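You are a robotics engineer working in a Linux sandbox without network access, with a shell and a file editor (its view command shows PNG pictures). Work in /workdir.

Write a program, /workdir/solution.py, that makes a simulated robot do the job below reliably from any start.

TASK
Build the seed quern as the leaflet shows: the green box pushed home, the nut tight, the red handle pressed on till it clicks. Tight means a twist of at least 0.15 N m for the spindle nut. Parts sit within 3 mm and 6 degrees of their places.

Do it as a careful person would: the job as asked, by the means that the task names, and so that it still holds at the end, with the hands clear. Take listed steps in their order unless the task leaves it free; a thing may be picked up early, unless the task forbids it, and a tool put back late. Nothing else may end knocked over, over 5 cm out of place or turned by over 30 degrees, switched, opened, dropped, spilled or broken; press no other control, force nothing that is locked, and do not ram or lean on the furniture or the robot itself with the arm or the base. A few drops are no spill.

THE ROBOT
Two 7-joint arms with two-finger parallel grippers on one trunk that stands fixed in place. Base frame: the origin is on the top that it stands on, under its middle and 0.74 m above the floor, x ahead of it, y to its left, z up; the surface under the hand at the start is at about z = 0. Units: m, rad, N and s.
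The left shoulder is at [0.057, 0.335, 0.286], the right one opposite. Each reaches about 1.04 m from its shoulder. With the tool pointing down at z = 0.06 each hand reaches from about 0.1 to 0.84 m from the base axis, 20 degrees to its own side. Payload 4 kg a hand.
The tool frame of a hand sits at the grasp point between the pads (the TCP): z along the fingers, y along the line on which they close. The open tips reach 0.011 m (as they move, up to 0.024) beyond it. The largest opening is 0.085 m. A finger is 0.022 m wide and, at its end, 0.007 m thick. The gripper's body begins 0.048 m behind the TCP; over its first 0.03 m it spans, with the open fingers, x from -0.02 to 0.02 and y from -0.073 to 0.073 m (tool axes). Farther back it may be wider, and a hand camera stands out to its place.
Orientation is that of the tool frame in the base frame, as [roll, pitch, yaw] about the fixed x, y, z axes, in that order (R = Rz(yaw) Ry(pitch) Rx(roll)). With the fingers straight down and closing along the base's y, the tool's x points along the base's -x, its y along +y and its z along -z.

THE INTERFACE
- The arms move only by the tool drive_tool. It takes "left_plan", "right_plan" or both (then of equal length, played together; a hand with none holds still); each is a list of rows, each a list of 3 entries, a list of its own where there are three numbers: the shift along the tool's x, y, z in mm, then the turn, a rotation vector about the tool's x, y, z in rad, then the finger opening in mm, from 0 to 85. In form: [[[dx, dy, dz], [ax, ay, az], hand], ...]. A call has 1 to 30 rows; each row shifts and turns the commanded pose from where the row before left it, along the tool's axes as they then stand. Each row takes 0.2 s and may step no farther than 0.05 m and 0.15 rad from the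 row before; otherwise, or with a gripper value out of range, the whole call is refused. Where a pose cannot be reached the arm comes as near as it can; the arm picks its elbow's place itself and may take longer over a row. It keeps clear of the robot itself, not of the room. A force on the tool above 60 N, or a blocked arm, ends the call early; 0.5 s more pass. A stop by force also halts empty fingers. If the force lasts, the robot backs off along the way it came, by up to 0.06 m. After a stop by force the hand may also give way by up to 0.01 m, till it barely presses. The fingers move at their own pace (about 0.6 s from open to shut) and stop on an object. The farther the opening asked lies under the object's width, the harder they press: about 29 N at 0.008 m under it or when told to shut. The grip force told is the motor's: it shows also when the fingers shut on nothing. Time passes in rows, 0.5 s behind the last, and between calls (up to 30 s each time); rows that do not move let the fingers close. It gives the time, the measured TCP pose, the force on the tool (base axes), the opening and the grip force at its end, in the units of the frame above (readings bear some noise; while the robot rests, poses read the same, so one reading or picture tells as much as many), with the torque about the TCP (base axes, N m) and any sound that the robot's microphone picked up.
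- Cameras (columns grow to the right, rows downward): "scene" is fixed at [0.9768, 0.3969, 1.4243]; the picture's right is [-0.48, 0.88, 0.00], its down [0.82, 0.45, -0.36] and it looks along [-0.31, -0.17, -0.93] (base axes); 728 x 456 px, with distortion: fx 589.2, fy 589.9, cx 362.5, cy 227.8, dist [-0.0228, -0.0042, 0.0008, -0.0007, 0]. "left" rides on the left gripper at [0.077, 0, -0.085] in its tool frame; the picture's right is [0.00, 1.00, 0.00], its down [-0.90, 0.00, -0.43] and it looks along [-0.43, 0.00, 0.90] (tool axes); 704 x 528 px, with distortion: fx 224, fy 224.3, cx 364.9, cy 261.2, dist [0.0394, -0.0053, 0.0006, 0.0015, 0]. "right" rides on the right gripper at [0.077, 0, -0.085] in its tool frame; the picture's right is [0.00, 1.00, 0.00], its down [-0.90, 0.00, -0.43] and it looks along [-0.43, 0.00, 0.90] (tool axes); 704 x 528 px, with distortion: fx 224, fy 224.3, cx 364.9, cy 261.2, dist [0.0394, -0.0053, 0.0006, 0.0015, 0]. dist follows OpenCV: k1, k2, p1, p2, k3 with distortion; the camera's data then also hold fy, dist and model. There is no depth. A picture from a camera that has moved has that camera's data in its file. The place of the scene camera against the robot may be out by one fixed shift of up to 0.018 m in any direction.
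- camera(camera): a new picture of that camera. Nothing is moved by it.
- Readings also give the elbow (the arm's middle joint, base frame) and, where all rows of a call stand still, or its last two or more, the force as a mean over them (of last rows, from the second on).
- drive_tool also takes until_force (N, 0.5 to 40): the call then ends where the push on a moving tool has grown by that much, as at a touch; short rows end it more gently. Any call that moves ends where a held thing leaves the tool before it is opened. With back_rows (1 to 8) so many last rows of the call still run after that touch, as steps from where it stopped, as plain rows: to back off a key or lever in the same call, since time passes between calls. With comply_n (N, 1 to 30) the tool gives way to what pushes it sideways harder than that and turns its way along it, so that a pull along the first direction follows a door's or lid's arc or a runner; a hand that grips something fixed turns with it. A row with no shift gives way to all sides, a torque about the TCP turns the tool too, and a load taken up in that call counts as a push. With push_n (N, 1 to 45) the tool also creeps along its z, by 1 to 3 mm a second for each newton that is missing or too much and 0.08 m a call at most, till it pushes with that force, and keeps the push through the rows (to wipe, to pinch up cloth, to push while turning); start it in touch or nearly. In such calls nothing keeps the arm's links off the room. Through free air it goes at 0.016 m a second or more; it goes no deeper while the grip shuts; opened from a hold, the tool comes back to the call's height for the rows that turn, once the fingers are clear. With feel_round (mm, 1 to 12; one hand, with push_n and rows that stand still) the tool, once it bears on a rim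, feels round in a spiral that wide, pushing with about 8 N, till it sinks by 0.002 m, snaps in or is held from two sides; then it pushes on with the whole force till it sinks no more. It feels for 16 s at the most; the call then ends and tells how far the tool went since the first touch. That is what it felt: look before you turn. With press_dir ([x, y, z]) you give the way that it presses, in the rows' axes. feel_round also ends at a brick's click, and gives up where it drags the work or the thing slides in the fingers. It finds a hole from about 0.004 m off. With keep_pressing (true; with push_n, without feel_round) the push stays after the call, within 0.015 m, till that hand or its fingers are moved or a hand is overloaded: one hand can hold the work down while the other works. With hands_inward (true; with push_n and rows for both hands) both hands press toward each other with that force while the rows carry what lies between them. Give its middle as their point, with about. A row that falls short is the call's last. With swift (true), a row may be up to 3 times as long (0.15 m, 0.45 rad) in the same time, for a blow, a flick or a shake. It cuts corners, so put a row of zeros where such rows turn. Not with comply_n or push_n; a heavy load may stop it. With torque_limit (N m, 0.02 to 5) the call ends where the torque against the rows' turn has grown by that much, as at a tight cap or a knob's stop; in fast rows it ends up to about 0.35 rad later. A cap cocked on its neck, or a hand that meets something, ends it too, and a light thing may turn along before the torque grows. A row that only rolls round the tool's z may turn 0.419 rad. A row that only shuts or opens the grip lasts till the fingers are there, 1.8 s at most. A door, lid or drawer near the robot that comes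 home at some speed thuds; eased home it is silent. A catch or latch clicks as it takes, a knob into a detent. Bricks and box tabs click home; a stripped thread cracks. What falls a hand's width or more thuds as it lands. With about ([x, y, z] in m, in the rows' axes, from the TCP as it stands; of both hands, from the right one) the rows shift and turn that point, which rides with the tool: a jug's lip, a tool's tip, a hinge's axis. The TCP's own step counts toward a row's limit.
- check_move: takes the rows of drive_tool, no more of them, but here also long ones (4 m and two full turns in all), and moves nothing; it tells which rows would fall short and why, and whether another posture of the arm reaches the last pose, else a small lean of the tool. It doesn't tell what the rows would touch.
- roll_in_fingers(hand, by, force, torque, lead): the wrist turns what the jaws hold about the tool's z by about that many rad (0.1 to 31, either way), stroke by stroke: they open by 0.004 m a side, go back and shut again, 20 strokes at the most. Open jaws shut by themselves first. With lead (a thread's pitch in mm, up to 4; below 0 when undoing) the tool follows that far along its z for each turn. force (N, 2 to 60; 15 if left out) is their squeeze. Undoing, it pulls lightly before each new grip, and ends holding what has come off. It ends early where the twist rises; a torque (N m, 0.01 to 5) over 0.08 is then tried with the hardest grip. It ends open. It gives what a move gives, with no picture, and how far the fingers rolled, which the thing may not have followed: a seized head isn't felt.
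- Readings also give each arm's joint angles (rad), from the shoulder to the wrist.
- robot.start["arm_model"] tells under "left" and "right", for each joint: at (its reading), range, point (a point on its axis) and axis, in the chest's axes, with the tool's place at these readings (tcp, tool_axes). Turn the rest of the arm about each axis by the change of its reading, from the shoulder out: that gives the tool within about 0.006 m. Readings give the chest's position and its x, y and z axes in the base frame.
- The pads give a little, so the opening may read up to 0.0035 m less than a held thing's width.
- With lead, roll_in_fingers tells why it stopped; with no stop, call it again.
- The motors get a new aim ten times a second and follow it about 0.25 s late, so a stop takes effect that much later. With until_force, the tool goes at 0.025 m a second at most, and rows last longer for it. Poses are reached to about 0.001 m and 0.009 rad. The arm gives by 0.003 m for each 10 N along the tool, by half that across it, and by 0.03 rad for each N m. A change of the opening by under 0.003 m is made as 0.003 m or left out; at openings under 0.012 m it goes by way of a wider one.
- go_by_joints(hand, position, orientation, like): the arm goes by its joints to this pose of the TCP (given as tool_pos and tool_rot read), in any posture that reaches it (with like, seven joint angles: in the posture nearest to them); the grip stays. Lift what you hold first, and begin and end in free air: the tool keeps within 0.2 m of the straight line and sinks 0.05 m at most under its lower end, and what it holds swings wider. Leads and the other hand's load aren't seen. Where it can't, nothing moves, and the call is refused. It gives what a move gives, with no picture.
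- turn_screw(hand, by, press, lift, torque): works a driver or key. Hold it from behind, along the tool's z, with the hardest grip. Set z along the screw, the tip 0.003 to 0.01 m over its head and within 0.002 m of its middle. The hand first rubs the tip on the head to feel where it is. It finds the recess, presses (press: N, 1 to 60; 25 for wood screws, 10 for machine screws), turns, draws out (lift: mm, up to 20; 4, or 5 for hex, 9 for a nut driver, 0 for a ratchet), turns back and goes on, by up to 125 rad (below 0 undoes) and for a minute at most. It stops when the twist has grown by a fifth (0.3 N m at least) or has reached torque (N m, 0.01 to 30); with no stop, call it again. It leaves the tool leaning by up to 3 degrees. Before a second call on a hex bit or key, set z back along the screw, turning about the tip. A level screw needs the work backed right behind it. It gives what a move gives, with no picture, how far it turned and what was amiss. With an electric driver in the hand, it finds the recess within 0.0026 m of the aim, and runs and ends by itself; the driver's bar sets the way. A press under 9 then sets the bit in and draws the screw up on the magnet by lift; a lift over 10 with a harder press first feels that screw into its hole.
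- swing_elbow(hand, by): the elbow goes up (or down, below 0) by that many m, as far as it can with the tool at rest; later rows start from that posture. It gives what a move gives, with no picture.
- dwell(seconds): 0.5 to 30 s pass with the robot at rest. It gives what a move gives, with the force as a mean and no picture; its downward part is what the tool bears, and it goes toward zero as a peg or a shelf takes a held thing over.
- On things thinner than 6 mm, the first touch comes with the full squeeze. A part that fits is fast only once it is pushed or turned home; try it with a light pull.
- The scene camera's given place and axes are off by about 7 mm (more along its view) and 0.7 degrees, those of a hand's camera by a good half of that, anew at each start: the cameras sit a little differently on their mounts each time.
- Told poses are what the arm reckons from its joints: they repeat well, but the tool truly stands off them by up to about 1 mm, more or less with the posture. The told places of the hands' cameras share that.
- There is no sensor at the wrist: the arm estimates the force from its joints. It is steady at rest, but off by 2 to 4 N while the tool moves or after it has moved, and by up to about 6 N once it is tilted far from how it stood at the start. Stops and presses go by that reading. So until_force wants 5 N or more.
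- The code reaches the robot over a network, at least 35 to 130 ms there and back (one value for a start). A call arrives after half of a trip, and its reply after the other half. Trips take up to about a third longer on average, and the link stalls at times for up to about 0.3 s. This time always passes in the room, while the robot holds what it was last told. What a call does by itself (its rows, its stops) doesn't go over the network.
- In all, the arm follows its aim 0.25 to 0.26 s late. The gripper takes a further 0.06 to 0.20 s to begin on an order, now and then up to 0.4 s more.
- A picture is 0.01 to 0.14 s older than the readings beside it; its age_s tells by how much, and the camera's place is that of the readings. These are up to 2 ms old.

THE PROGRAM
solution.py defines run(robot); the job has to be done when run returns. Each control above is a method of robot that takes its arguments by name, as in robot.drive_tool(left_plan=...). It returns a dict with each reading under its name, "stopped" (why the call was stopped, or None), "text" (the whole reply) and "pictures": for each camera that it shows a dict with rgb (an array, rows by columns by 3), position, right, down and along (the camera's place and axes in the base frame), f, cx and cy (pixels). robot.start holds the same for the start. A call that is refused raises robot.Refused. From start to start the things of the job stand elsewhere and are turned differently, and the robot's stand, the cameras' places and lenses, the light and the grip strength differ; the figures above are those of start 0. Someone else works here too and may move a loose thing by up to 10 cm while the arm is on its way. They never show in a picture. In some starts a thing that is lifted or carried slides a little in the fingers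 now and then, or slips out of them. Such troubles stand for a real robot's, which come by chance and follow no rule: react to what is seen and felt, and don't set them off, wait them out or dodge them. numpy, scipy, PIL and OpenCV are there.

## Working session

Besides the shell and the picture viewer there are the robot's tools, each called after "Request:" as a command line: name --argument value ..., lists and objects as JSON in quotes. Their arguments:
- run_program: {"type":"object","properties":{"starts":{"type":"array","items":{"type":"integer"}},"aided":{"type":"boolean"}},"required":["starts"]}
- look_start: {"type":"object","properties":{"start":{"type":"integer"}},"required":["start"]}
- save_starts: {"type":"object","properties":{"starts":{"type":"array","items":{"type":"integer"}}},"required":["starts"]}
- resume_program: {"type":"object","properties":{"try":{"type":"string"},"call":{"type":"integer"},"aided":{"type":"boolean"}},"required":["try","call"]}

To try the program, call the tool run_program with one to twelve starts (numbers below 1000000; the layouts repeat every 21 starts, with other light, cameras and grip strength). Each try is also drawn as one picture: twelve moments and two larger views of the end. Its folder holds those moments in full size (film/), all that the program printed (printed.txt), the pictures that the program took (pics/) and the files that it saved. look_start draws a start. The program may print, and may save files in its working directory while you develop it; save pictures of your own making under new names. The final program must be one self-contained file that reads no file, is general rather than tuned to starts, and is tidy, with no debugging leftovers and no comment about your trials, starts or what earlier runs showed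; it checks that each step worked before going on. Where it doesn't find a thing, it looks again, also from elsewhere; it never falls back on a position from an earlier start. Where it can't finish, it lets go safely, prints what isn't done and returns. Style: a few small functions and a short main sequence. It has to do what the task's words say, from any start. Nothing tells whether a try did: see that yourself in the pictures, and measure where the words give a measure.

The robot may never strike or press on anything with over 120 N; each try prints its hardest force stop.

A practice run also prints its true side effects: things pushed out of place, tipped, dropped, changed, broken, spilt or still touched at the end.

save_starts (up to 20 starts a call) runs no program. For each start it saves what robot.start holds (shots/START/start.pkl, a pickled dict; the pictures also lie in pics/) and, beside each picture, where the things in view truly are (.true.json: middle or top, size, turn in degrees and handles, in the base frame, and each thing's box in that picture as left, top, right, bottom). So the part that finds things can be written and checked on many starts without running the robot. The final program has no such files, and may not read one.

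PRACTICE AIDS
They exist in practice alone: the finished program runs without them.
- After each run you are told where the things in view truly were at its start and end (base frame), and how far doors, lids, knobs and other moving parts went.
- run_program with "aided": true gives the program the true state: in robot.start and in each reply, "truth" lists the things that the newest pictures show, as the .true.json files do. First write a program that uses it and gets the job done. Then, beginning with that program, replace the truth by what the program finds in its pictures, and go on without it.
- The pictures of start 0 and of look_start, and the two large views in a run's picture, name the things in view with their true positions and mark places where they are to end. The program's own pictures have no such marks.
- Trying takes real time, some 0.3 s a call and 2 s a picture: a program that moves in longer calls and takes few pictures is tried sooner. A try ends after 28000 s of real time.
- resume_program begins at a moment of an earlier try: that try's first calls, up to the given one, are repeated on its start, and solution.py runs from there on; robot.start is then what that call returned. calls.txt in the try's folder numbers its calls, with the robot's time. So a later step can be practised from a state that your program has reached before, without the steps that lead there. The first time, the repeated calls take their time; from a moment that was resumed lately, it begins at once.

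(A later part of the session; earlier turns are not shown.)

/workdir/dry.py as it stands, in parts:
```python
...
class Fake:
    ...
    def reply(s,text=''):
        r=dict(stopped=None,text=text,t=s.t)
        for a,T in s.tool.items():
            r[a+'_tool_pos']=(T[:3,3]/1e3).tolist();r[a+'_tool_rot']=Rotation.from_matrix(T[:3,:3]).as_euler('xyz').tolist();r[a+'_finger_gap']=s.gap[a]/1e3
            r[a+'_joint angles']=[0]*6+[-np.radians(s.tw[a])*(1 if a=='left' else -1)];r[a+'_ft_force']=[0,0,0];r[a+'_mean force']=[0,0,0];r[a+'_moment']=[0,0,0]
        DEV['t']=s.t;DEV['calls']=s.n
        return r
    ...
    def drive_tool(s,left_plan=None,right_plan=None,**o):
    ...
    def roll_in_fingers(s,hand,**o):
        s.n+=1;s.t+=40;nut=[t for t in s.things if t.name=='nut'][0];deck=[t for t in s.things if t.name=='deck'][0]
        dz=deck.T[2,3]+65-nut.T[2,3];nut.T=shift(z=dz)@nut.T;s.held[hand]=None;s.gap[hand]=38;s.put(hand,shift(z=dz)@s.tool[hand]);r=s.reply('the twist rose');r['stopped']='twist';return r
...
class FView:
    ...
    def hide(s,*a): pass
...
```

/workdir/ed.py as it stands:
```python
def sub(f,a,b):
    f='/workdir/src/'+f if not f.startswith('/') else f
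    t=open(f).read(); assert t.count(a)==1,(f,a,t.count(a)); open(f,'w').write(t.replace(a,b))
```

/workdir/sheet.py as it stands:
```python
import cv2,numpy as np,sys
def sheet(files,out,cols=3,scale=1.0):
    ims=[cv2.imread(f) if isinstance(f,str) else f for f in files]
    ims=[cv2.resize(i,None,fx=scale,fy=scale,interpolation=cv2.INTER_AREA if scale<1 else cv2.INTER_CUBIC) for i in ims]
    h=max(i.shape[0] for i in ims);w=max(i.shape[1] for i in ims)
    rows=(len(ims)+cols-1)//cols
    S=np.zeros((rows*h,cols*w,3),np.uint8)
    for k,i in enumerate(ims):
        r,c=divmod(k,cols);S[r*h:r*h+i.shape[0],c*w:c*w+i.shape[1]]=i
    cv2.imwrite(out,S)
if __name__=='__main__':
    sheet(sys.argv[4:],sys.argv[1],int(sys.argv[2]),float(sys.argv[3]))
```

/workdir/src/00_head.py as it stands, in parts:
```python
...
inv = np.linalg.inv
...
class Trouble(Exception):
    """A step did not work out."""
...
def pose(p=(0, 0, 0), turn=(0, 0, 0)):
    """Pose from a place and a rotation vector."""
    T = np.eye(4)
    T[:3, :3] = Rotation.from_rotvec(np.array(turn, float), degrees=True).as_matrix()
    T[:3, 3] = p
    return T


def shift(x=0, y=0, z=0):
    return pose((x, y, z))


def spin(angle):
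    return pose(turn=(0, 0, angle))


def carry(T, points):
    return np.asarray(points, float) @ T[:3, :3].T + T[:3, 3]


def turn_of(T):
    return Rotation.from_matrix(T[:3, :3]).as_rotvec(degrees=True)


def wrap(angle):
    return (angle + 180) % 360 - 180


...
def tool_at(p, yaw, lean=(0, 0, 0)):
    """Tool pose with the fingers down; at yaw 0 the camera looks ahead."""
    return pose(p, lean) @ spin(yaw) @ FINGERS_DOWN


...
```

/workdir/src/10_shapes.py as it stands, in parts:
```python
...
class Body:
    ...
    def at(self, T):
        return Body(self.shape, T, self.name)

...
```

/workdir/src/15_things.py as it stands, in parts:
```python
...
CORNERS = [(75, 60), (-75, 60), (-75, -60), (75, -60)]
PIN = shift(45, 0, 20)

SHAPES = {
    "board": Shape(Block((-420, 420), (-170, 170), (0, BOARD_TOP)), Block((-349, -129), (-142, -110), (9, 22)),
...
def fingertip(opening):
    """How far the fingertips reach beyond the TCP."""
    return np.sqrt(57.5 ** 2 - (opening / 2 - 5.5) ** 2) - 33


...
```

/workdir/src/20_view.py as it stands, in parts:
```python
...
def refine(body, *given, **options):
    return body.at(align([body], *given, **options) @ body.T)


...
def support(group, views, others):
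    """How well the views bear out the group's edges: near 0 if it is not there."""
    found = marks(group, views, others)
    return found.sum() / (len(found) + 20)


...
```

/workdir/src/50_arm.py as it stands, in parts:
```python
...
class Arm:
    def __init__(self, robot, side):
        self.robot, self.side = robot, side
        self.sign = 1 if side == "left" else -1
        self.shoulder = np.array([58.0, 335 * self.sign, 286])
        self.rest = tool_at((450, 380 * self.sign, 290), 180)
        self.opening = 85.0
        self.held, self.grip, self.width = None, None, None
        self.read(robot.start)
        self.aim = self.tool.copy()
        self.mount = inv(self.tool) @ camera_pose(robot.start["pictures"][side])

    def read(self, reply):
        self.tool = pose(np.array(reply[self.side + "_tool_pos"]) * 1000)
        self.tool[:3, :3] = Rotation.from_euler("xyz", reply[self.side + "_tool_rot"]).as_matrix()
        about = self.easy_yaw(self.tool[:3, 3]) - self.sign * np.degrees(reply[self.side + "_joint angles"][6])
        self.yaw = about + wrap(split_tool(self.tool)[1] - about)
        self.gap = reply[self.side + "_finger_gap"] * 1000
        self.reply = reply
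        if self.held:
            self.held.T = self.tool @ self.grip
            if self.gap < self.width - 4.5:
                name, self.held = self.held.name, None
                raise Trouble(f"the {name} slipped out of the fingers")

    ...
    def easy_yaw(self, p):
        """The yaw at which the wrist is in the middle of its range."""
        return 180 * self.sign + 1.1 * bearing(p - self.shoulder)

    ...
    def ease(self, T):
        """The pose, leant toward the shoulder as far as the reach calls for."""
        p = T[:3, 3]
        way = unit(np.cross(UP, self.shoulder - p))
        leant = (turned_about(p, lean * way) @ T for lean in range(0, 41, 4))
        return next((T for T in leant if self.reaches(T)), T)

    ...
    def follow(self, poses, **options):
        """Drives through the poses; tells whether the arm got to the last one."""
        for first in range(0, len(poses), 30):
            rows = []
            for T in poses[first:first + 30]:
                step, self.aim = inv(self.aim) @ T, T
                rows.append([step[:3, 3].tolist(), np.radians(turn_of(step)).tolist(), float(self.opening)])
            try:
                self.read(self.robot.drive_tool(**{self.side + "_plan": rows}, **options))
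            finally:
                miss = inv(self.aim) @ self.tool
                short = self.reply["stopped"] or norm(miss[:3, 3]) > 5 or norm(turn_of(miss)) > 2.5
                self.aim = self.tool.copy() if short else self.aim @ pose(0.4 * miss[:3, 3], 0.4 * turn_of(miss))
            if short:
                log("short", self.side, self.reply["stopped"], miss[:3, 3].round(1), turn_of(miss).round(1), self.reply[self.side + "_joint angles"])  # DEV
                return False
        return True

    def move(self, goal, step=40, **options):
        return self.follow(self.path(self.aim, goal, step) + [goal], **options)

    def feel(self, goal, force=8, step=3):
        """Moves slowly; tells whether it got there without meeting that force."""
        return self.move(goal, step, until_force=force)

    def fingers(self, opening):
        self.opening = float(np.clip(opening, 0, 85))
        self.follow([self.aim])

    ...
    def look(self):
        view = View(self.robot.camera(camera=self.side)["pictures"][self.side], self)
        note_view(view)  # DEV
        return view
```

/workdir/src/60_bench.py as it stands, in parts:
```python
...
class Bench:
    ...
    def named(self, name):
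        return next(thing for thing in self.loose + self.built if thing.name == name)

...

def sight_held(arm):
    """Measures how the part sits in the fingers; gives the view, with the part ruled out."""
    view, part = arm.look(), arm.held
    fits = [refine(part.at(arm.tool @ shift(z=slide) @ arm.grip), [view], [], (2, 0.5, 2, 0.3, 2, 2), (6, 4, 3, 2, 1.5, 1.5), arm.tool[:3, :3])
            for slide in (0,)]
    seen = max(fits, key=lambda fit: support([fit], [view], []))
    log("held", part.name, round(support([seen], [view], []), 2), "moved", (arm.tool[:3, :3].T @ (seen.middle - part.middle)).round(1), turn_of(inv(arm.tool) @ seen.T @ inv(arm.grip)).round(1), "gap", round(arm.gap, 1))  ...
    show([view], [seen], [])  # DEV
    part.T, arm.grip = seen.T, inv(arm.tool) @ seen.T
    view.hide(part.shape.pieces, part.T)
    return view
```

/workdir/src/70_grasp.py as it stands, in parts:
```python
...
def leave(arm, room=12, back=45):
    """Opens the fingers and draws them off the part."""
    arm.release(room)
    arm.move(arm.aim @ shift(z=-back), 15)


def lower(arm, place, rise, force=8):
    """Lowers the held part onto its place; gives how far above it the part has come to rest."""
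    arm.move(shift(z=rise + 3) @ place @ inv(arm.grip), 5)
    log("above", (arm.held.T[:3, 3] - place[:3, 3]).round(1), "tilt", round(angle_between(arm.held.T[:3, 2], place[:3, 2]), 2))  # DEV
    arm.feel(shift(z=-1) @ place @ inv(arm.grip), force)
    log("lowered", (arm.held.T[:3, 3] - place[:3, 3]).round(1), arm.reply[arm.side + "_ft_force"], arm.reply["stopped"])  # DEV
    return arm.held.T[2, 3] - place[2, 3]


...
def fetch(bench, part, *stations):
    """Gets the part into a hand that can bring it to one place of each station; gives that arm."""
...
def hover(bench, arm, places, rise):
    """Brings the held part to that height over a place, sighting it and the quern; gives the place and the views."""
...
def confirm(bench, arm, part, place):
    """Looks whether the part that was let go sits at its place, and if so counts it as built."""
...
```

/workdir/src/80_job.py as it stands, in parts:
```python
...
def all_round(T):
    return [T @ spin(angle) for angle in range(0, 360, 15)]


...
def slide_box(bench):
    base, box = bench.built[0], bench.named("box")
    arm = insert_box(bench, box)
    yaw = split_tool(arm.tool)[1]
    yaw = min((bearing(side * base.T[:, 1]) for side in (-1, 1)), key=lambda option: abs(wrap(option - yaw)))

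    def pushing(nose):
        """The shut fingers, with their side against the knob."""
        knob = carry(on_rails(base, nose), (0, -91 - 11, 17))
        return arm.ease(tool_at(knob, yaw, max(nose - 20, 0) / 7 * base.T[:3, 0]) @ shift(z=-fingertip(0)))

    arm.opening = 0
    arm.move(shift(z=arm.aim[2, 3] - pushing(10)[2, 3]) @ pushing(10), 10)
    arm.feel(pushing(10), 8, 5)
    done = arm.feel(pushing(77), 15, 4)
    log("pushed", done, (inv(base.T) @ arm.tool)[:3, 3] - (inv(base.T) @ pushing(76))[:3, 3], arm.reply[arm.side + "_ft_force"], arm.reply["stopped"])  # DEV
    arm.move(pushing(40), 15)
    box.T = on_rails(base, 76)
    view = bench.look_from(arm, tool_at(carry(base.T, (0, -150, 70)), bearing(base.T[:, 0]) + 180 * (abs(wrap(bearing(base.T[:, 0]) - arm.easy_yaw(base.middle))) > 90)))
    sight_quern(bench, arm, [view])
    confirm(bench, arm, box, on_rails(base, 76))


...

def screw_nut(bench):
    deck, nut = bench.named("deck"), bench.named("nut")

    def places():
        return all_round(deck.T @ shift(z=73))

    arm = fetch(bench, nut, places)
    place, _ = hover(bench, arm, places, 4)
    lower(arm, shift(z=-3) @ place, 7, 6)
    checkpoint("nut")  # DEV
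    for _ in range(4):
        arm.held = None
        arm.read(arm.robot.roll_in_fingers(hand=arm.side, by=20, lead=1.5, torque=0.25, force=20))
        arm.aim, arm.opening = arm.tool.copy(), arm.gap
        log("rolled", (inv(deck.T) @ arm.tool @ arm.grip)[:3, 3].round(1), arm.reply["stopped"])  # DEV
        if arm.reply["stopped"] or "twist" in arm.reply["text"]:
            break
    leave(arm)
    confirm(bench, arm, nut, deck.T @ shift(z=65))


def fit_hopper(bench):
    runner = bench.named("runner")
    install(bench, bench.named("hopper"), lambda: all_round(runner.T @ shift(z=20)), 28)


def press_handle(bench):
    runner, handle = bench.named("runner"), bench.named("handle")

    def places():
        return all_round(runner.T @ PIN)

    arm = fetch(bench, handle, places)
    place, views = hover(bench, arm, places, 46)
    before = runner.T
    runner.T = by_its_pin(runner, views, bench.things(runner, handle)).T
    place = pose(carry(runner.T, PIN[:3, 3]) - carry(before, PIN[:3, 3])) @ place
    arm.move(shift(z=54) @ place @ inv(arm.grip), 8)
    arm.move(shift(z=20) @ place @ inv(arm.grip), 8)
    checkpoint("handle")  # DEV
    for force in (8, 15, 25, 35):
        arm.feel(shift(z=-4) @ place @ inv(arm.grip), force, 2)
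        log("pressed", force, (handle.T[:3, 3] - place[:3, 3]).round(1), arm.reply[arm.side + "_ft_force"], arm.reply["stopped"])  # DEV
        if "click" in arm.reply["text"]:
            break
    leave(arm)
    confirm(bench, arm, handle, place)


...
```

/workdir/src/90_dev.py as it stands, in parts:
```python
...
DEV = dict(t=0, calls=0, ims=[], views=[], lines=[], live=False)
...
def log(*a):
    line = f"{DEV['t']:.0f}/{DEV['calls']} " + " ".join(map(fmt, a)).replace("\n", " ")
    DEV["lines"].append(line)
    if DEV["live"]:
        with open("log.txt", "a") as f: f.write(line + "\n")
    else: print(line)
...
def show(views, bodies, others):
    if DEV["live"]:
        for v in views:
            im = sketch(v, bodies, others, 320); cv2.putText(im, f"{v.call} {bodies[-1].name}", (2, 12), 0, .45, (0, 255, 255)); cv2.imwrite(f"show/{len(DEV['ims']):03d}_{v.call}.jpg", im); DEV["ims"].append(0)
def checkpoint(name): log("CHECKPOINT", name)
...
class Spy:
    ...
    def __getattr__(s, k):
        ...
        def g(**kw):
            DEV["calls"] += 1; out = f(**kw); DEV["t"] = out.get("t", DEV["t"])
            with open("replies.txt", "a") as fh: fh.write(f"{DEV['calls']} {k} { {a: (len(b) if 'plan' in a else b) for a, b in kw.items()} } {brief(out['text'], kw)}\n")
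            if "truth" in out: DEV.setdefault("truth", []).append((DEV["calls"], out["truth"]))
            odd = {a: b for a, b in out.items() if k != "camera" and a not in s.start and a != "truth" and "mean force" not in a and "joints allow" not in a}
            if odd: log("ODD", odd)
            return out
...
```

Request:
run_program --starts '[1,10,11]'

```text
start 1: the program ran to its end; ended at 707 s after 295 calls; force stops 0; side effects: none; picture: runs/015_start1/film.png
truly, at the start (base frame, m): quern base middle [0.497, -0.009, 0.026], turned 91.0 degrees; pillar middle [0.624, -0.044, 0.045], turned -145.0 degrees; pillar middle [0.681, -0.383, 0.045], turned -10.0 degrees; pillar middle [0.627, -0.087, 0.045], turned 80.0 degrees; pillar middle [0.601, -0.326, 0.045], turned -142.0 degrees; meal scoop box middle [0.457, 0.15, 0.026], turned 91.0 degrees; quern deck middle [0.45, -0.295, 0.047], turned 90.0 degrees; bed stone middle [0.393, 0.299, 0.036], turned 3.0 degrees; runner stone middle [0.57, 0.369, 0.027], turned -41.0 degrees; hopper middle [0.636, 0.196, 0.031], turned -140.0 degrees; spindle nut middle [0.678, -0.058, 0.016], turned -134.0 degrees; turning handle middle [0.623, 0.122, 0.018], turned -80.0 degrees; seed quern leaflet middle [0.203, 0.042, 0.133], turned 93.0 degrees; seed quern parts board middle [0.517, -0.008, 0.011], turned 91.0 degrees
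truly, at the end (base frame, m): quern base middle [0.497, -0.009, 0.026], turned 91.0 degrees; pillar middle [0.436, 0.065, 0.056], turned -145.0 degrees; pillar middle [0.556, 0.067, 0.056], turned 37.0 degrees; pillar middle [0.439, -0.085, 0.056], turned 83.0 degrees; pillar middle [0.559, -0.083, 0.056], turned -123.0 degrees; meal scoop box middle [0.504, -0.009, 0.048], turned 91.0 degrees; quern deck middle [0.498, -0.009, 0.119], turned 91.0 degrees; bed stone middle [0.497, -0.009, 0.119], turned -23.0 degrees; runner stone middle [0.498, -0.008, 0.129], turned 91.0 degrees; hopper middle [0.498, -0.009, 0.153], turned -172.0 degrees; spindle nut middle [0.498, -0.009, 0.152], turned 43.0 degrees; turning handle middle [0.497, 0.037, 0.166], turned -118.0 degrees; sponge middle [0.365, 0.655, 0.156]
702/293 confirm handle 0.56 [-0.6,-0.7,-0.1] [-0.0,0.0,0.0]

start 10: the program ran to its end; ended at 706 s after 285 calls; force stops 0; side effects: none; picture: runs/015_start10/film.png
truly, at the start (base frame, m): quern base middle [0.492, -0.019, 0.026], turned 89.0 degrees; pillar middle [0.526, -0.374, 0.045], turned -13.0 degrees; pillar middle [0.686, -0.293, 0.036], turned -83.0 degrees; pillar middle [0.456, -0.374, 0.045], turned -4.0 degrees; pillar middle [0.635, -0.415, 0.045], turned 56.0 degrees; meal scoop box middle [0.456, 0.142, 0.026], turned 89.0 degrees; quern deck middle [0.486, -0.26, 0.047], turned -1.0 degrees; bed stone middle [0.419, 0.262, 0.036], turned 89.0 degrees; runner stone middle [0.568, 0.332, 0.027], turned 19.0 degrees; hopper middle [0.681, 0.195, 0.031], turned 140.0 degrees; spindle nut middle [0.678, 0.031, 0.016], turned -74.0 degrees; turning handle middle [0.676, 0.107, 0.018], turned -59.0 degrees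; seed quern parts board middle [0.511, -0.019, 0.011], turned 89.0 degrees; seed quern leaflet middle [0.209, -0.017, 0.133], turned 93.0 degrees
truly, at the end (base frame, m): quern base middle [0.492, -0.019, 0.026], turned 89.0 degrees; pillar middle [0.551, -0.094, 0.056], turned 18.0 degrees; pillar middle [0.431, -0.092, 0.056], turned -47.0 degrees; pillar middle [0.433, 0.058, 0.056], turned 57.0 degrees; pillar middle [0.553, 0.056, 0.056], turned 102.0 degrees; meal scoop box middle [0.499, -0.019, 0.048], turned 90.0 degrees; quern deck middle [0.492, -0.018, 0.119], turned 89.0 degrees; bed stone middle [0.492, -0.018, 0.119], turned 56.0 degrees; runner stone middle [0.492, -0.017, 0.129], turned 90.0 degrees; hopper middle [0.492, -0.018, 0.153], turned 113.0 degrees; spindle nut middle [0.492, -0.018, 0.152], turned -112.0 degrees; turning handle middle [0.492, 0.028, 0.165], turned -150.0 degrees; sponge middle [0.365, 0.655, 0.156]; coffee bean beaker middle [0.51, 0.75, 0.18], turned -90.0 degrees
701/283 confirm handle 0.54 [-0.2,0.2,-0.4] [0.0,0.0,-0.0]

start 11: the program ran to its end; ended at 712 s after 309 calls; force stops 0; side effects: none; picture: runs/015_start11/film.png
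truly, at the start (base frame, m): quern base middle [0.49, 0.032, 0.026], turned 89.0 degrees; pillar middle [0.681, -0.329, 0.036], turned -141.0 degrees; pillar middle [0.668, -0.004, 0.045], turned 73.0 degrees; pillar middle [0.591, -0.243, 0.045], turned -108.0 degrees; pillar middle [0.604, -0.175, 0.045], turned -146.0 degrees; meal scoop box middle [0.473, 0.192, 0.026], turned 102.0 degrees; quern deck middle [0.451, -0.202, 0.047], turned 89.0 degrees; bed stone middle [0.4, 0.361, 0.036], turned 142.0 degrees; runner stone middle [0.586, 0.373, 0.027], turned 27.0 degrees; hopper middle [0.674, 0.179, 0.031], turned 81.0 degrees; spindle nut middle [0.662, -0.232, 0.016], turned 105.0 degrees; turning handle middle [0.677, 0.101, 0.018], turned 67.0 degrees; seed quern parts board middle [0.51, 0.032, 0.011], turned 89.0 degrees; seed quern leaflet middle [0.182, -0.013, 0.133], turned 93.0 degrees
truly, at the end (base frame, m): quern base middle [0.49, 0.032, 0.026], turned 89.0 degrees; pillar middle [0.552, 0.107, 0.056], turned -97.0 degrees; pillar middle [0.432, 0.109, 0.056], turned 71.0 degrees; pillar middle [0.55, -0.043, 0.056], turned -79.0 degrees; pillar middle [0.429, -0.041, 0.056], turned -114.0 degrees; meal scoop box middle [0.497, 0.032, 0.048], turned 89.0 degrees; quern deck middle [0.491, 0.034, 0.119], turned 89.0 degrees; bed stone middle [0.491, 0.034, 0.119], turned 95.0 degrees; runner stone middle [0.491, 0.035, 0.129], turned 89.0 degrees; hopper middle [0.491, 0.034, 0.153], turned 61.0 degrees; spindle nut middle [0.491, 0.034, 0.154], turned 134.0 degrees; turning handle middle [0.492, 0.08, 0.166], turned -119.0 degrees; sponge middle [0.365, 0.705, 0.156]
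707/307 confirm handle 0.57 [0.1,-0.4,0.0] [0.0,0.0,0.0]
```

```bash
cd /workdir && sed -n '/slide_box/,$p' runs/015_start1/log.txt | cut -c1-260; for s in 10 11; do echo; grep -E "slid |pushed|rolled|pressed|ODD|short" runs/015_start$s/log.txt | cut -c1-220; done
```

```text
258/142 STEP slide_box
258/142 grasp left <tool [506.0, 178.0, 47.0] yaw -179 lean 0> width 4 opening 28 cost 8.6
268/147 way round box [40.0,-4.0]
268/147 examined [0.69,0.67] <box [447.9, 150.1, 8.4] yaw 90.8 tilt 0.0> moved [-1.0,-0.2,-0.7]
268/147 grasp left <tool [506.0, 178.0, 47.0] yaw -179 lean 0> width 4 opening 28 cost 8.6
272/149 take left 0.61 [-0.5,0.1,0.0]
277/153 held box 0.53 moved [-1.2,-0.0,-0.7] [0.0,-1.7,0.7] gap 3.9
281/155 held box 0.52 moved [-0.3,0.1,0.6] [0.0,0.1,-0.2] gap 3.9
285/157 held box 0.51 moved [0.2,-0.2,-0.6] [-0.0,-0.2,0.2] gap 3.9
285/157 quern 0.73 [-0.9,0.1,-0.1] 0.08
290/159 held box 0.54 moved [0.4,-0.1,-0.3] [0.0,0.9,-0.5] gap 3.9
291/160 slid True [-0.7,-0.1,0.3] [-1.5, -1.1, -1.8] None
295/161 slid True [-0.1,-0.7,-0.3] [-0.6, 0.1, 1.2] None
298/162 slid True [-0.8,-0.2,-0.3] [-1.3, -1.1, -0.2] None
299/163 slid True [-0.1,-0.1,0.9] [0.0, -0.8, 1.3] None
311/168 pushed True [0.89,0.47,0.35] [1.1, -0.9, 1.6] None
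316/171 quern 0.58 [-1.6,-0.1,-1.4] -0.07
316/172 confirm box 0.49 [-0.3,0.5,0.1] [-0.0,0.0,0.2]
316/172 STEP fit_bed_stone
316/172 grasp left <tool [393.0, 299.0, 61.0] yaw 173 lean 0> width 26 opening 50 cost 3.4
324/176 examined [0.74,0.62] <bed stone [392.2, 298.6, 9.7] yaw -1.8 tilt 0.0> moved [-0.6,-0.1,0.2]
324/176 grasp left <tool [392.0, 299.0, 62.0] yaw 172 lean 0> width 26 opening 50 cost 3.4
327/178 take left 0.63 [-0.1,0.1,0.0]
332/182 held bed stone 0.68 moved [-0.2,-0.3,0.1] [-0.1,0.0,0.0] gap 25.5
335/184 held bed stone 0.54 moved [0.1,-0.0,-0.0] [0.0,0.3,-0.0] gap 25.5
335/184 quern 0.72 [1.5,-0.3,1.1] 0.02
338/187 held bed stone 0.6 moved [-0.0,0.0,0.1] [-0.0,0.1,0.0] gap 25.5
338/187 quern 0.75 [0.0,0.1,0.1] 0.01
339/188 above [0.6,0.1,66.9] tilt 0.27
345/189 lowered [-0.2,0.2,0.6] [-0.3, -0.5, 1.8] None
348/192 confirm bed stone 0.65 [-0.5,0.3,0.6] [-0.0,0.0,0.0]
348/192 STEP fit_runner
348/192 grasp left <tool [571.0, 368.0, 52.0] yaw 84 lean 0> width 48 opening 72 cost 6.8
356/196 pin 0.44 1.5 0.05
356/196 examined [0.76,0.75] <runner [569.8, 367.9, 9.7] yaw -40.9 tilt 0.0> moved [-0.7,0.1,1.2]
356/196 grasp left <tool [570.0, 368.0, 54.0] yaw 85 lean 0> width 48 opening 72 cost 6.8
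363/198 take left 0.73 [0.5,-0.0,0.1]
368/202 held runner 0.67 moved [-0.1,-0.2,0.2] [-0.1,-0.1,-0.0] gap 47.1
373/204 held runner 0.72 moved [0.0,0.0,-0.0] [-0.1,0.1,0.1] gap 47.1
373/204 quern 0.77 [-0.0,-0.3,0.1] 0.01
376/207 held runner 0.72 moved [-0.0,-0.0,-0.0] [-0.0,-0.0,0.0] gap 47.1
376/207 quern 0.78 [-0.1,0.1,-0.1] 0.01
377/208 above [0.3,0.2,48.9] tilt 0.14
381/209 lowered [0.2,0.8,-0.1] [-2.2, -2.9, -3.6] None
384/212 confirm runner 0.77 [0.5,0.9,0.1] [-0.0,-0.0,0.2]
384/212 STEP screw_nut
384/212 grasp right <tool [678.0, -59.0, 36.0] yaw -148 lean 0> width 30 opening 54 cost 4.5
394/217 examined [0.69,0.67] <nut [677.9, -58.4, 9.3] yaw 2.9 tilt 0.0> moved [-0.0,0.1,-0.0]
394/217 grasp right <tool [678.0, -58.0, 36.0] yaw -159 lean 0> width 30 opening 54 cost 4.5
398/219 take right 0.68 [-0.3,0.3,-0.0]
402/223 held nut 0.56 moved [-1.0,0.1,1.1] [0.0,-1.2,-0.0] gap 29.9
405/225 held nut 0.61 moved [-0.5,0.0,0.8] [-0.0,-0.4,-0.0] gap 29.9
405/225 quern 0.82 [0.6,0.0,-0.2] 0.01
408/228 held nut 0.56 moved [-0.0,-0.1,-0.0] [-0.0,-0.1,-0.0] gap 29.9
408/228 quern 0.82 [0.1,0.2,0.0] -0.01
410/229 above [-0.8,-0.2,10.0] tilt 0.06
412/230 ODD {'stopped in row 5 (right hand)': "the force on the tool changed by as much as was asked; the commanded pose now lies on the row's line, as far along as the tool got"}
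412/230 short right stopped in row 5 (right hand): the force on the tool changed by as much as was asked; the commanded pose now lies on the row's line, as far along as the tool got [0.1,-0.4,-4.8] [-0.0,-0.1,-0.1] [0.361, 0.695, -0.494, 1.351, 0.346, 1.154, -
412/230 lowered [-0.3,0.3,3.8] [-2.2, 3.1, 0.0] stopped in row 5 (right hand): the force on the tool changed by as much as was asked; the commanded pose now lies on the row's line, as far along as the tool got
412/230 CHECKPOINT nut
475/231 ODD {'fingers rolled': 15.882, 'strokes': 6}
475/231 rolled [1.0,-2.6,71.1] None
547/232 ODD {'fingers rolled': 15.708, 'strokes': 6}
547/232 rolled [0.6,-2.3,67.7] None
609/233 ODD {'fingers rolled': 9.652, 'strokes': 6}
609/233 rolled [0.7,2.0,65.9] the twist at the wrist rose to the torque asked for
612/236 confirm nut 0.67 [-1.0,0.7,0.2] [0.0,-0.0,-0.0]
612/236 STEP fit_hopper
612/236 grasp left <tool [637.0, 196.0, 54.0] yaw 166 lean 0> width 68 opening 85 cost 4.1
622/241 examined [0.76,0.81] <hopper [635.1, 195.5, 9.1] yaw 1.9 tilt 0.0> moved [-1.8,-0.4,1.7]
622/241 grasp left <tool [635.0, 195.0, 56.0] yaw 164 lean 0> width 68 opening 85 cost 4.1
625/243 take left 0.73 [-0.2,0.0,-0.0]
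630/247 held hopper 0.72 moved [-0.6,-0.6,0.1] [-0.0,-0.5,-0.0] gap 66.5
632/249 held hopper 0.69 moved [0.0,-0.0,-0.0] [0.1,-0.1,0.0] gap 66.5
632/249 quern 0.77 [-1.4,-0.2,0.3] -0.33
635/252 held hopper 0.72 moved [-0.1,-0.0,0.1] [-0.0,-0.0,-0.0] gap 66.5
635/252 quern 0.79 [0.2,-0.1,-0.2] 0.04
637/253 above [-0.7,0.2,31.0] tilt 0.04
640/254 lowered [0.3,-0.4,-0.4] [-2.4, -1.8, -0.3] None
642/257 confirm hopper 0.75 [0.2,-0.9,-0.4] [0.0,0.0,0.0]
642/257 STEP press_handle
642/257 grasp left <tool [618.0, 131.0, 37.0] yaw -78 lean 0> width 18 opening 42 cost 4.5
649/261 way round handle [19.0,5.0]
649/261 examined [0.44,0.44] <handle [612.6, 154.9, 18.2] yaw 161.7 tilt 90.1> moved [0.1,0.3,0.1]
649/261 grasp left <tool [618.0, 131.0, 37.0] yaw -78 lean 0> width 18 opening 42 cost 4.6
654/263 take left 0.63 [-0.1,-0.5,0.3]
658/267 held handle 0.53 moved [-0.2,0.1,1.0] [-0.0,0.2,-0.2] gap 17.3
662/269 held handle 0.46 moved [-0.1,-0.1,0.2] [0.0,-0.0,-0.0] gap 17.3
668/272 offered 0.47 [1.6,0.5,0.2] [0.3,-0.3,-0.4]
669/274 offered 0.51 [0.1,0.5,-1.0] [1.1,-0.0,-0.0]
686/281 held handle 0.44 moved [0.0,0.3,-1.4] [-0.1,1.6,0.1] gap 17.3
686/281 quern 0.81 [0.9,0.4,0.2] -0.09
689/284 held handle 0.44 moved [0.1,0.1,-0.2] [-0.0,-0.2,0.0] gap 17.3
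689/284 quern 0.8 [0.0,-0.0,0.3] 0.09
689/284 pin 0.47 0.0 0.11
693/286 CHECKPOINT handle
696/287 pressed 8 [0.8,0.2,0.9] [-0.8, 2.9, 7.2] None
697/288 pressed 15 [0.9,0.3,0.8] [-0.6, 3.2, 9.7] None
698/289 pressed 25 [0.9,0.3,0.8] [-1.0, 3.0, 12.6] None
699/290 pressed 35 [1.4,0.8,0.5] [-1.2, 3.0, 15.0] None
702/292 short right None [-0.6,-0.4,8.6] [0.0,-0.6,0.0] [0.653, 0.709, -0.099, 1.051, 0.07, 1.412, 0.066]
702/293 confirm handle 0.56 [-0.6,-0.7,-0.1] [-0.0,0.0,0.0]
707/295 END real 885 cpu 58 

301/152 slid True [0.2,-0.7,0.2] [2.3, -0.4, -2.1] None
305/153 slid True [-0.3,-0.3,0.0] [2.1, -1.3, -2.7] None
308/154 slid True [-0.2,-0.3,0.9] [2.2, -2.2, -1.3] None
308/155 slid True [-0.3,0.0,0.5] [1.5, -1.5, 0.4] None
321/160 pushed True [0.23,0.82,-0.05] [1.6, -0.1, 1.3] None
419/221 ODD {'stopped in row 5 (left hand)': "the force on the tool changed by as much as was asked; the commanded pose now lies on the row's line, as far along as the tool got"}
419/221 short left stopped in row 5 (left hand): the force on the tool changed by as much as was asked; the commanded pose now lies on the row's line, as far along as the tool got [-0.7,0.6,-1.9] [0.3,0.2,-0.1] [0.321, 0
483/222 ODD {'fingers rolled': 15.882, 'strokes': 6}
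483/222 rolled [-2.1,-1.7,65.9] None
554/223 ODD {'fingers rolled': 15.533, 'strokes': 6}
554/223 rolled [-1.5,-1.5,61.1] None
603/224 ODD {'fingers rolled': 6.51, 'strokes': 5}
603/224 rolled [0.9,-0.0,58.4] the twist at the wrist rose to the torque asked for
694/277 short right None [0.3,0.3,-5.0] [-0.0,0.3,-0.0] [0.403, 0.766, -0.597, 1.18, 0.415, 1.328, -0.187]
694/277 pressed 8 [0.7,0.4,1.0] [-0.1, -0.4, 7.2] None
696/278 ODD {'heard': 'snap'}
696/278 pressed 15 [0.4,0.4,-0.3] [0.5, -2.3, 11.7] None
697/279 pressed 25 [0.5,0.8,-1.6] [-0.2, -0.3, 12.2] None
698/280 pressed 35 [0.6,0.5,-2.5] [0.9, -0.1, 13.0] None
701/282 short right None [-1.3,0.1,7.9] [0.3,-0.7,-0.0] [0.415, 0.749, -0.595, 1.096, 0.393, 1.431, -0.162]

339/174 slid True [0.4,-0.3,-0.3] [0.1, -1.9, -2.2] None
343/175 slid True [0.8,-0.2,-0.2] [1.0, -2.1, -2.3] None
346/176 slid True [0.6,0.1,-0.4] [0.7, -1.3, -0.1] None
347/177 slid True [0.4,0.1,0.6] [0.7, -1.4, 1.1] None
359/182 pushed True [0.57,0.28,0.8] [1.5, -1.5, -0.4] None
459/244 ODD {'stopped in row 5 (right hand)': "the force on the tool changed by as much as was asked; the commanded pose now lies on the row's line, as far along as the tool got"}
459/244 short right stopped in row 5 (right hand): the force on the tool changed by as much as was asked; the commanded pose now lies on the row's line, as far along as the tool got [0.5,0.1,-5.4] [-0.0,0.2,0.2] [0.396, 
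523/245 ODD {'fingers rolled': 16.057, 'strokes': 6}
523/245 rolled [2.0,-1.6,73.6] None
583/246 ODD {'fingers rolled': 12.566, 'strokes': 5}
583/246 rolled [2.1,-1.9,72.1] None
612/247 ODD {'fingers rolled': 3.142, 'strokes': 2}
612/247 rolled [-1.6,-1.2,75.5] the grip shut on nothing
701/301 pressed 8 [0.5,0.5,0.2] [0.2, -1.6, 5.9] None
702/302 pressed 15 [0.5,0.5,0.1] [0.5, -1.2, 7.7] None
703/303 pressed 25 [0.4,0.6,0.1] [0.1, -0.7, 10.2] None
704/304 pressed 35 [0.4,0.7,-0.0] [-0.7, -1.0, 12.6] None
707/306 short right None [-0.6,-0.1,7.6] [0.0,-0.4,0.5] [0.693, 0.805, -0.157, 0.871, 0.106, 1.52, -0.037]
```

View /workdir/runs/015_start1/film.png

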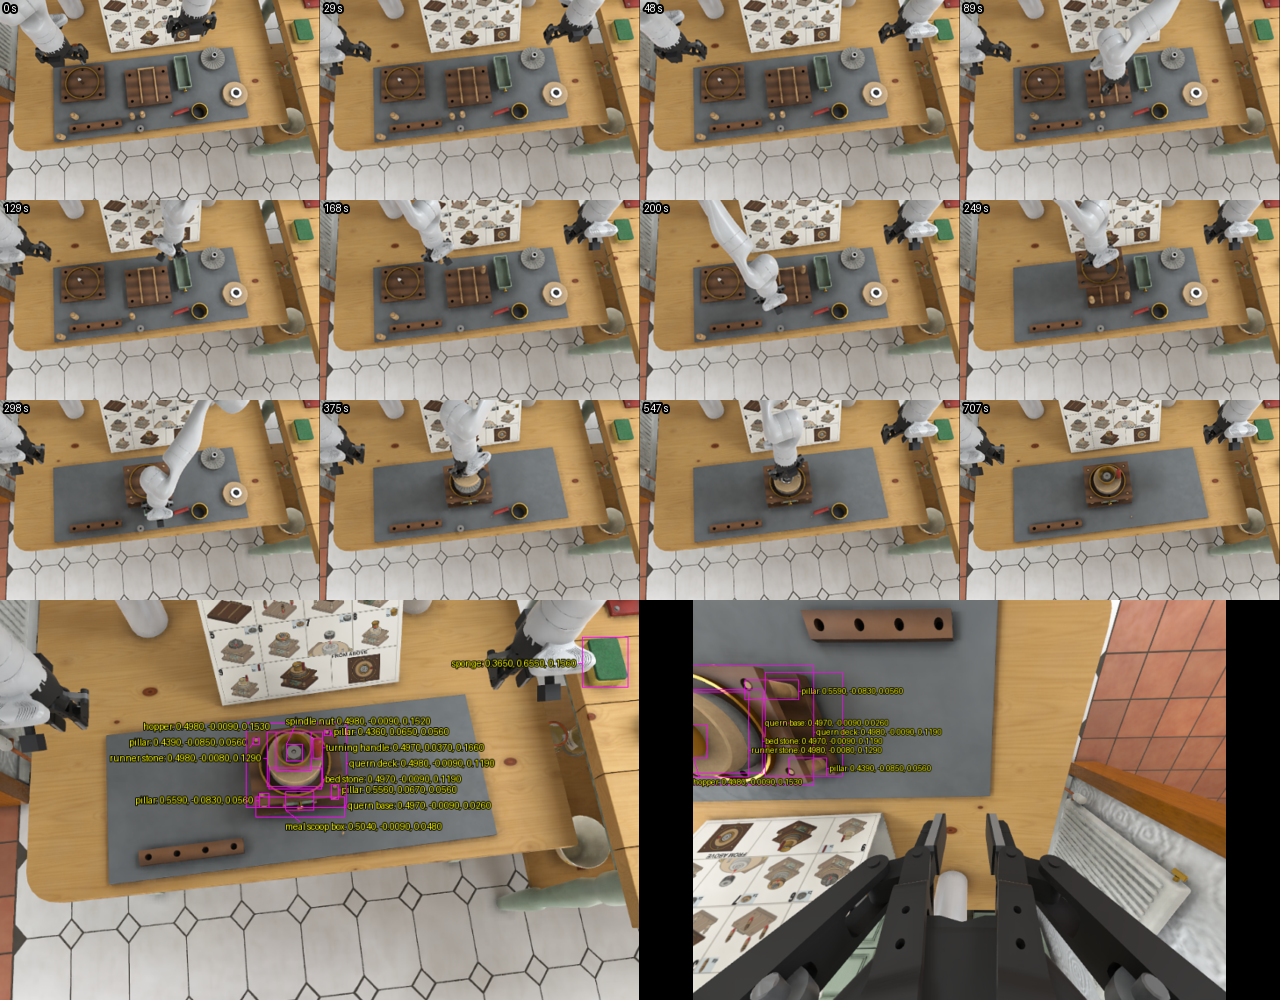

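```bash
cd /workdir && for s in 1 10 11; do echo; grep -B2 -E "roll_in" runs/015_start$s/replies.txt | sed -E "s/\{[^}]*\}//; s/joint angles: \[[^]]*,([^],]*)\]/j7 \1/; s/elbow: [^|]*\|?//; s/stopped in row.*/STOP/" | cut -c1-330; done; python3 sheet.py v/a.png 4 1 $(for s in 1 10 11; do ls runs/015_start$s/show/*.jpg | tail -22 | head -4; done)
```

```text
229 drive_tool  t: 410.1 | tool_pos: [0.4985,-0.0089,0.1898] | tool_rot: [3.138,-0.028,0.595] | ft_force: [-1.0,3.6,-0.1] | moment: [-0.31,-0.09,0.02] | finger_gap: 0.0299 | grasp_force: 37.6 | j7 -0.293 | 
230 drive_tool  t: 411.7 | tool_pos: [0.499,-0.0084,0.1836] | tool_rot: [3.138,-0.026,0.595] | ft_force: [-2.2,3.1,0.0] | moment: [-0.44,-0.08,0.03] | finger_gap: 0.0297 | grasp_force: 37.2 | j7 -0.295 |  STOP
231 roll_in_fingers  t: 475.3 | tool_pos: [0.4974,-0.0085,0.1808] | tool_rot: [-3.124,0.03,-2.726] | ft_force: [-1.9,2.4,-1.4] | mean force: [-1.92,2.43,-1.41] | moment: [-0.17,-0.21,-0.07] | finger_gap: 0.0449 | grasp_force: 0.0 | j7 -3.054 |  fingers rolled: 15.882 | strokes: 6
232 roll_in_fingers  t: 547.4 | tool_pos: [0.4971,-0.0087,0.1774] | tool_rot: [-3.119,0.029,-2.73] | ft_force: [-2.1,2.2,-1.7] | mean force: [-1.99,2.27,-1.73] | moment: [-0.12,-0.29,0.1] | finger_gap: 0.0453 | grasp_force: 0.0 | j7 -3.021 |  fingers rolled: 15.708 | strokes: 6
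233 roll_in_fingers  t: 609.3 | tool_pos: [0.4971,-0.0091,0.1758] | tool_rot: [-3.136,-0.035,-0.026] | ft_force: [-1.9,4.9,-1.3] | mean force: [-1.7,4.82,-1.33] | moment: [-0.62,-0.19,-0.02] | finger_gap: 0.0439 | grasp_force: 0.0 | j7 -0.674 |  fingers rolled: 9.652 | strokes: 6 | stopped: the twist at the wrist rose to the tor

220 drive_tool  t: 417.2 | tool_pos: [0.4915,-0.0171,0.1895] | tool_rot: [3.138,-0.037,-0.838] | ft_force: [0.3,-0.1,0.0] | moment: [-0.02,-0.01,-0.09] | finger_gap: 0.0297 | grasp_force: 26.6 | j7 -0.175 | 
221 drive_tool  t: 419.0 | tool_pos: [0.4902,-0.0175,0.1807] | tool_rot: [-3.136,-0.04,-0.838] | ft_force: [-0.8,0.4,1.7] | moment: [0.02,-0.26,-0.06] | finger_gap: 0.0297 | grasp_force: 25.7 | j7 -0.188 |  STOP
222 roll_in_fingers  t: 482.6 | tool_pos: [0.491,-0.0172,0.1756] | tool_rot: [3.128,0.042,2.129] | ft_force: [2.6,0.4,0.0] | mean force: [2.15,0.54,-0.33] | moment: [-0.15,0.27,-0.11] | finger_gap: 0.0444 | grasp_force: 0.0 | j7 2.953 |  fingers rolled: 15.882 | strokes: 6
223 roll_in_fingers  t: 554.4 | tool_pos: [0.491,-0.0164,0.1708] | tool_rot: [-3.13,0.044,2.307] | ft_force: [0.7,-0.8,-1.4] | mean force: [0.6,-0.82,-1.6] | moment: [0.06,0.17,-0.05] | finger_gap: 0.0444 | grasp_force: 0.0 | j7 2.817 |  fingers rolled: 15.533 | strokes: 6
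224 roll_in_fingers  t: 602.9 | tool_pos: [0.4908,-0.0165,0.1682] | tool_rot: [-3.138,-0.051,-1.152] | ft_force: [0.5,1.1,-0.3] | mean force: [0.53,1.12,-0.33] | moment: [-0.13,0.07,-0.06] | finger_gap: 0.0444 | grasp_force: 0.1 | j7 0.365 |  fingers rolled: 6.51 | strokes: 5 | stopped: the twist at the wrist rose to the torque 

243 drive_tool  t: 457.0 | tool_pos: [0.4925,0.0336,0.1897] | tool_rot: [-3.138,-0.028,0.883] | ft_force: [0.1,0.3,-0.1] | moment: [-0.18,0.01,0.19] | finger_gap: 0.0291 | grasp_force: 29.0 | j7 -0.098 | 
244 drive_tool  t: 458.6 | tool_pos: [0.4928,0.0336,0.1845] | tool_rot: [-3.138,-0.028,0.883] | ft_force: [-0.4,-0.3,0.8] | moment: [-0.04,0.15,0.2] | finger_gap: 0.0289 | grasp_force: 29.8 | j7 -0.099 |  STOP
245 roll_in_fingers  t: 523.2 | tool_pos: [0.4918,0.0326,0.1836] | tool_rot: [3.128,0.026,-2.62] | ft_force: [-0.3,-0.2,0.3] | mean force: [-0.38,-0.2,0.14] | moment: [0.04,-0.19,0.0] | finger_gap: 0.0445 | grasp_force: 0.0 | j7 -3.0 |  fingers rolled: 16.057 | strokes: 6
246 roll_in_fingers  t: 582.9 | tool_pos: [0.4921,0.0328,0.1821] | tool_rot: [3.13,0.023,-2.623] | ft_force: [0.4,-0.6,-0.5] | mean force: [0.39,-0.61,-0.57] | moment: [-0.03,0.01,-0.03] | finger_gap: 0.0445 | grasp_force: 0.0 | j7 -3.002 |  fingers rolled: 12.566 | strokes: 5
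247 roll_in_fingers  t: 612.2 | tool_pos: [0.4942,0.0309,0.1856] | tool_rot: [-3.115,-0.028,0.513] | ft_force: [-1.0,-0.6,-0.1] | mean force: [-0.09,-1.04,3.34] | moment: [0.15,-0.23,0.07] | finger_gap: 0.0 | grasp_force: 28.3 | j7 -0.234 |  fingers rolled: 3.142 | strokes: 2 | stopped: the grip shut on nothing
```

```bash
cd /workdir && python3 - <<'E'
from ed import sub
t=open('src/60_bench.py').read()
t=t[:t.index('def sight_held(arm):')]+'''def sight_held(arm):
    """Measures how the part sits in the fingers; gives the view, with the part ruled out."""
    view, part, axes = arm.look(), arm.held, arm.tool[:3, :3]
    seen = refine(part, [view], [], (0.12, 0.5, 0.12, 0.2, 0.12, 0.5), (3, 2, 1.5, 1.5), axes)
    slid = [refine(part.at(pose(axes @ slide) @ part.T), [view], [], (1, 0.5, 2, 0.2, 2, 2), (6, 4, 3, 2, 1.5, 1.5), axes)
            for slide in ((0, 0, 0), (0, 0, 4), (0, 0, 8), (0, 0, 13))]
    merits = [support([fit], [view], []) for fit in slid]
    log("held", part.name, round(support([seen], [view], []), 2), np.round(merits, 2), axes.T @ (seen.middle - part.middle), "free", axes.T @ (slid[int(np.argmax(merits))].middle - part.middle), turn_of(inv(arm.tool) @ slid[int(np.argmax(merits))].T @ inv(arm.grip)).round(1), "gap", round(arm.gap, 1))  # DEV
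    if max(merits) > support([seen], [view], []) + 0.1:
        log("SLID")  # DEV
        seen = slid[int(np.argmax(merits))]
    show([view], [seen], [])  # DEV
    part.T, arm.grip = seen.T, inv(arm.tool) @ seen.T
    view.hide(part.shape.pieces, part.T)
    return view
'''
open('src/60_bench.py','w').write(t)
sub('50_arm.py','''        self.reply = reply
''','''        self.reply = reply
        self.sounds += str(reply.get("heard", ""))
''')
sub('50_arm.py','''        self.opening = 85.0
''','''        self.opening, self.sounds = 85.0, ""
''')
sub('50_arm.py','''    def fingers(self, opening):''','''    def press(self, force):
        """Pushes along the fingers with that force for a moment."""
        self.read(self.robot.drive_tool(**{self.side + "_plan": [[[0, 0, 0], [0, 0, 0], self.opening]] * 10}, push_n=force))
        self.aim = self.tool.copy()

    def roll(self, angle, torque):
        """Screws on what is between the fingers; tells whether it took that torque."""
        self.held = None
        self.read(self.robot.roll_in_fingers(hand=self.side, by=np.radians(angle), lead=THREAD_PITCH, torque=torque, force=20))
        self.aim, self.opening = self.tool.copy(), self.gap
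        return "torque asked for" in str(self.reply["stopped"])

    def fingers(self, opening):''')
sub('15_things.py','''PIN = shift(45, 0, 20)
''','''PIN = shift(45, 0, 20)
THREAD_PITCH = 1.25
''')
t=open('src/80_job.py').read()
a=t.index('def screw_nut');b=t.index('def fit_hopper')
t=t[:a]+'''def screw_nut(bench):
    deck, nut = bench.named("deck"), bench.named("nut")

    def places():
        return all_round(deck.T @ shift(z=73))

    arm = fetch(bench, nut, places)
    place, _ = hover(bench, arm, places, 4)
    yaw = arm.easy_yaw(nut.middle) + 90
    place = place @ spin(yaw - arm.yaw)
    arm.move(shift(z=12) @ place @ inv(arm.grip))
    lower(arm, shift(z=-1) @ place, 5, 6)
    around = tool_at(carry(deck.T, (0, 0, 68 + fingertip(30))), yaw)
    for angle in [175] + [350] * 12:
        tight = arm.roll(angle, 0.3)
        log("rolled", (inv(around) @ arm.tool)[:3, 3].round(1), arm.reply["stopped"], arm.reply.get("fingers rolled"))  # DEV
        if tight:
            break
        arm.opening = 46
        arm.move(around)
    arm.opening = 46; arm.move(around); arm.fingers(20)  # DEV
    for a in list(range(0, 16, 1)) + list(range(15, -12, -1)):  # DEV
        arm.follow([around @ spin(a * 1.0)] * 3); arm.aim = around @ spin(a * 1.0)  # DEV
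        log("TQ", a, round(wrap(yaw - arm.yaw), 1), arm.reply[arm.side + "_moment"][2])  # DEV
    leave(arm, 16)
    confirm(bench, arm, nut, deck.T @ shift(z=65))


'''+t[b:]
a=t.index('    checkpoint("handle")');b=t.index('STEPS = ')
t=t[:a]+'''    arm.sounds = ""
    if lower(arm, place, 16) > 4:
        raise Trouble("the handle does not go onto its pin")
    leave(arm, 12, 35)
    top = tool_at(carry(place, (0, 0, 68 + fingertip(0))), arm.yaw)
    arm.fingers(0)
    arm.move(shift(z=4) @ top, 8)
    for force in (12, 20, 28, 36, 45):
        if "snap" not in arm.sounds:
            arm.press(force)
            log("pressed", force, (arm.tool[:3, 3] - top[:3, 3]).round(1), arm.reply[arm.side + "_ft_force"], arm.reply["stopped"], arm.sounds)  # DEV
    arm.move(shift(z=15) @ top, 8)
    arm.fingers(60)
    confirm(bench, arm, handle, place)


'''+t[b:]
t=t.replace('''    arm.move(shift(z=20) @ place @ inv(arm.grip), 8)
''','')
t=t.replace('''    arm.move(shift(z=arm.aim[2, 3] - pushing(10)[2, 3]) @ pushing(10), 10)
    arm.feel(pushing(10), 8, 5)
    done = arm.feel(pushing(77), 15, 4)
''','''    arm.move(arm.ease(shift(z=45) @ pushing(10)), 10)
    arm.feel(pushing(10), 8, 5)
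    arm.feel(pushing(70), 10, 4)
    done = arm.feel(pushing(80), 6, 1)
''')
open('src/80_job.py','w').write(t)
sub('90_dev.py','''and "joints allow" not in a}''','''and "joints allow" not in a and not a.startswith(("stopped in row", "fingers rolled", "strokes"))}''')
sub('50_arm.py','''log("short", self.side, self.reply["stopped"], miss''','''log("short", self.side, str(self.reply["stopped"])[:70], miss''')
sub('70_grasp.py','''arm.reply[arm.side + "_ft_force"], arm.reply["stopped"])''','''arm.reply[arm.side + "_ft_force"])''')
E
python3 build.py
```

```text
1464 lines
```

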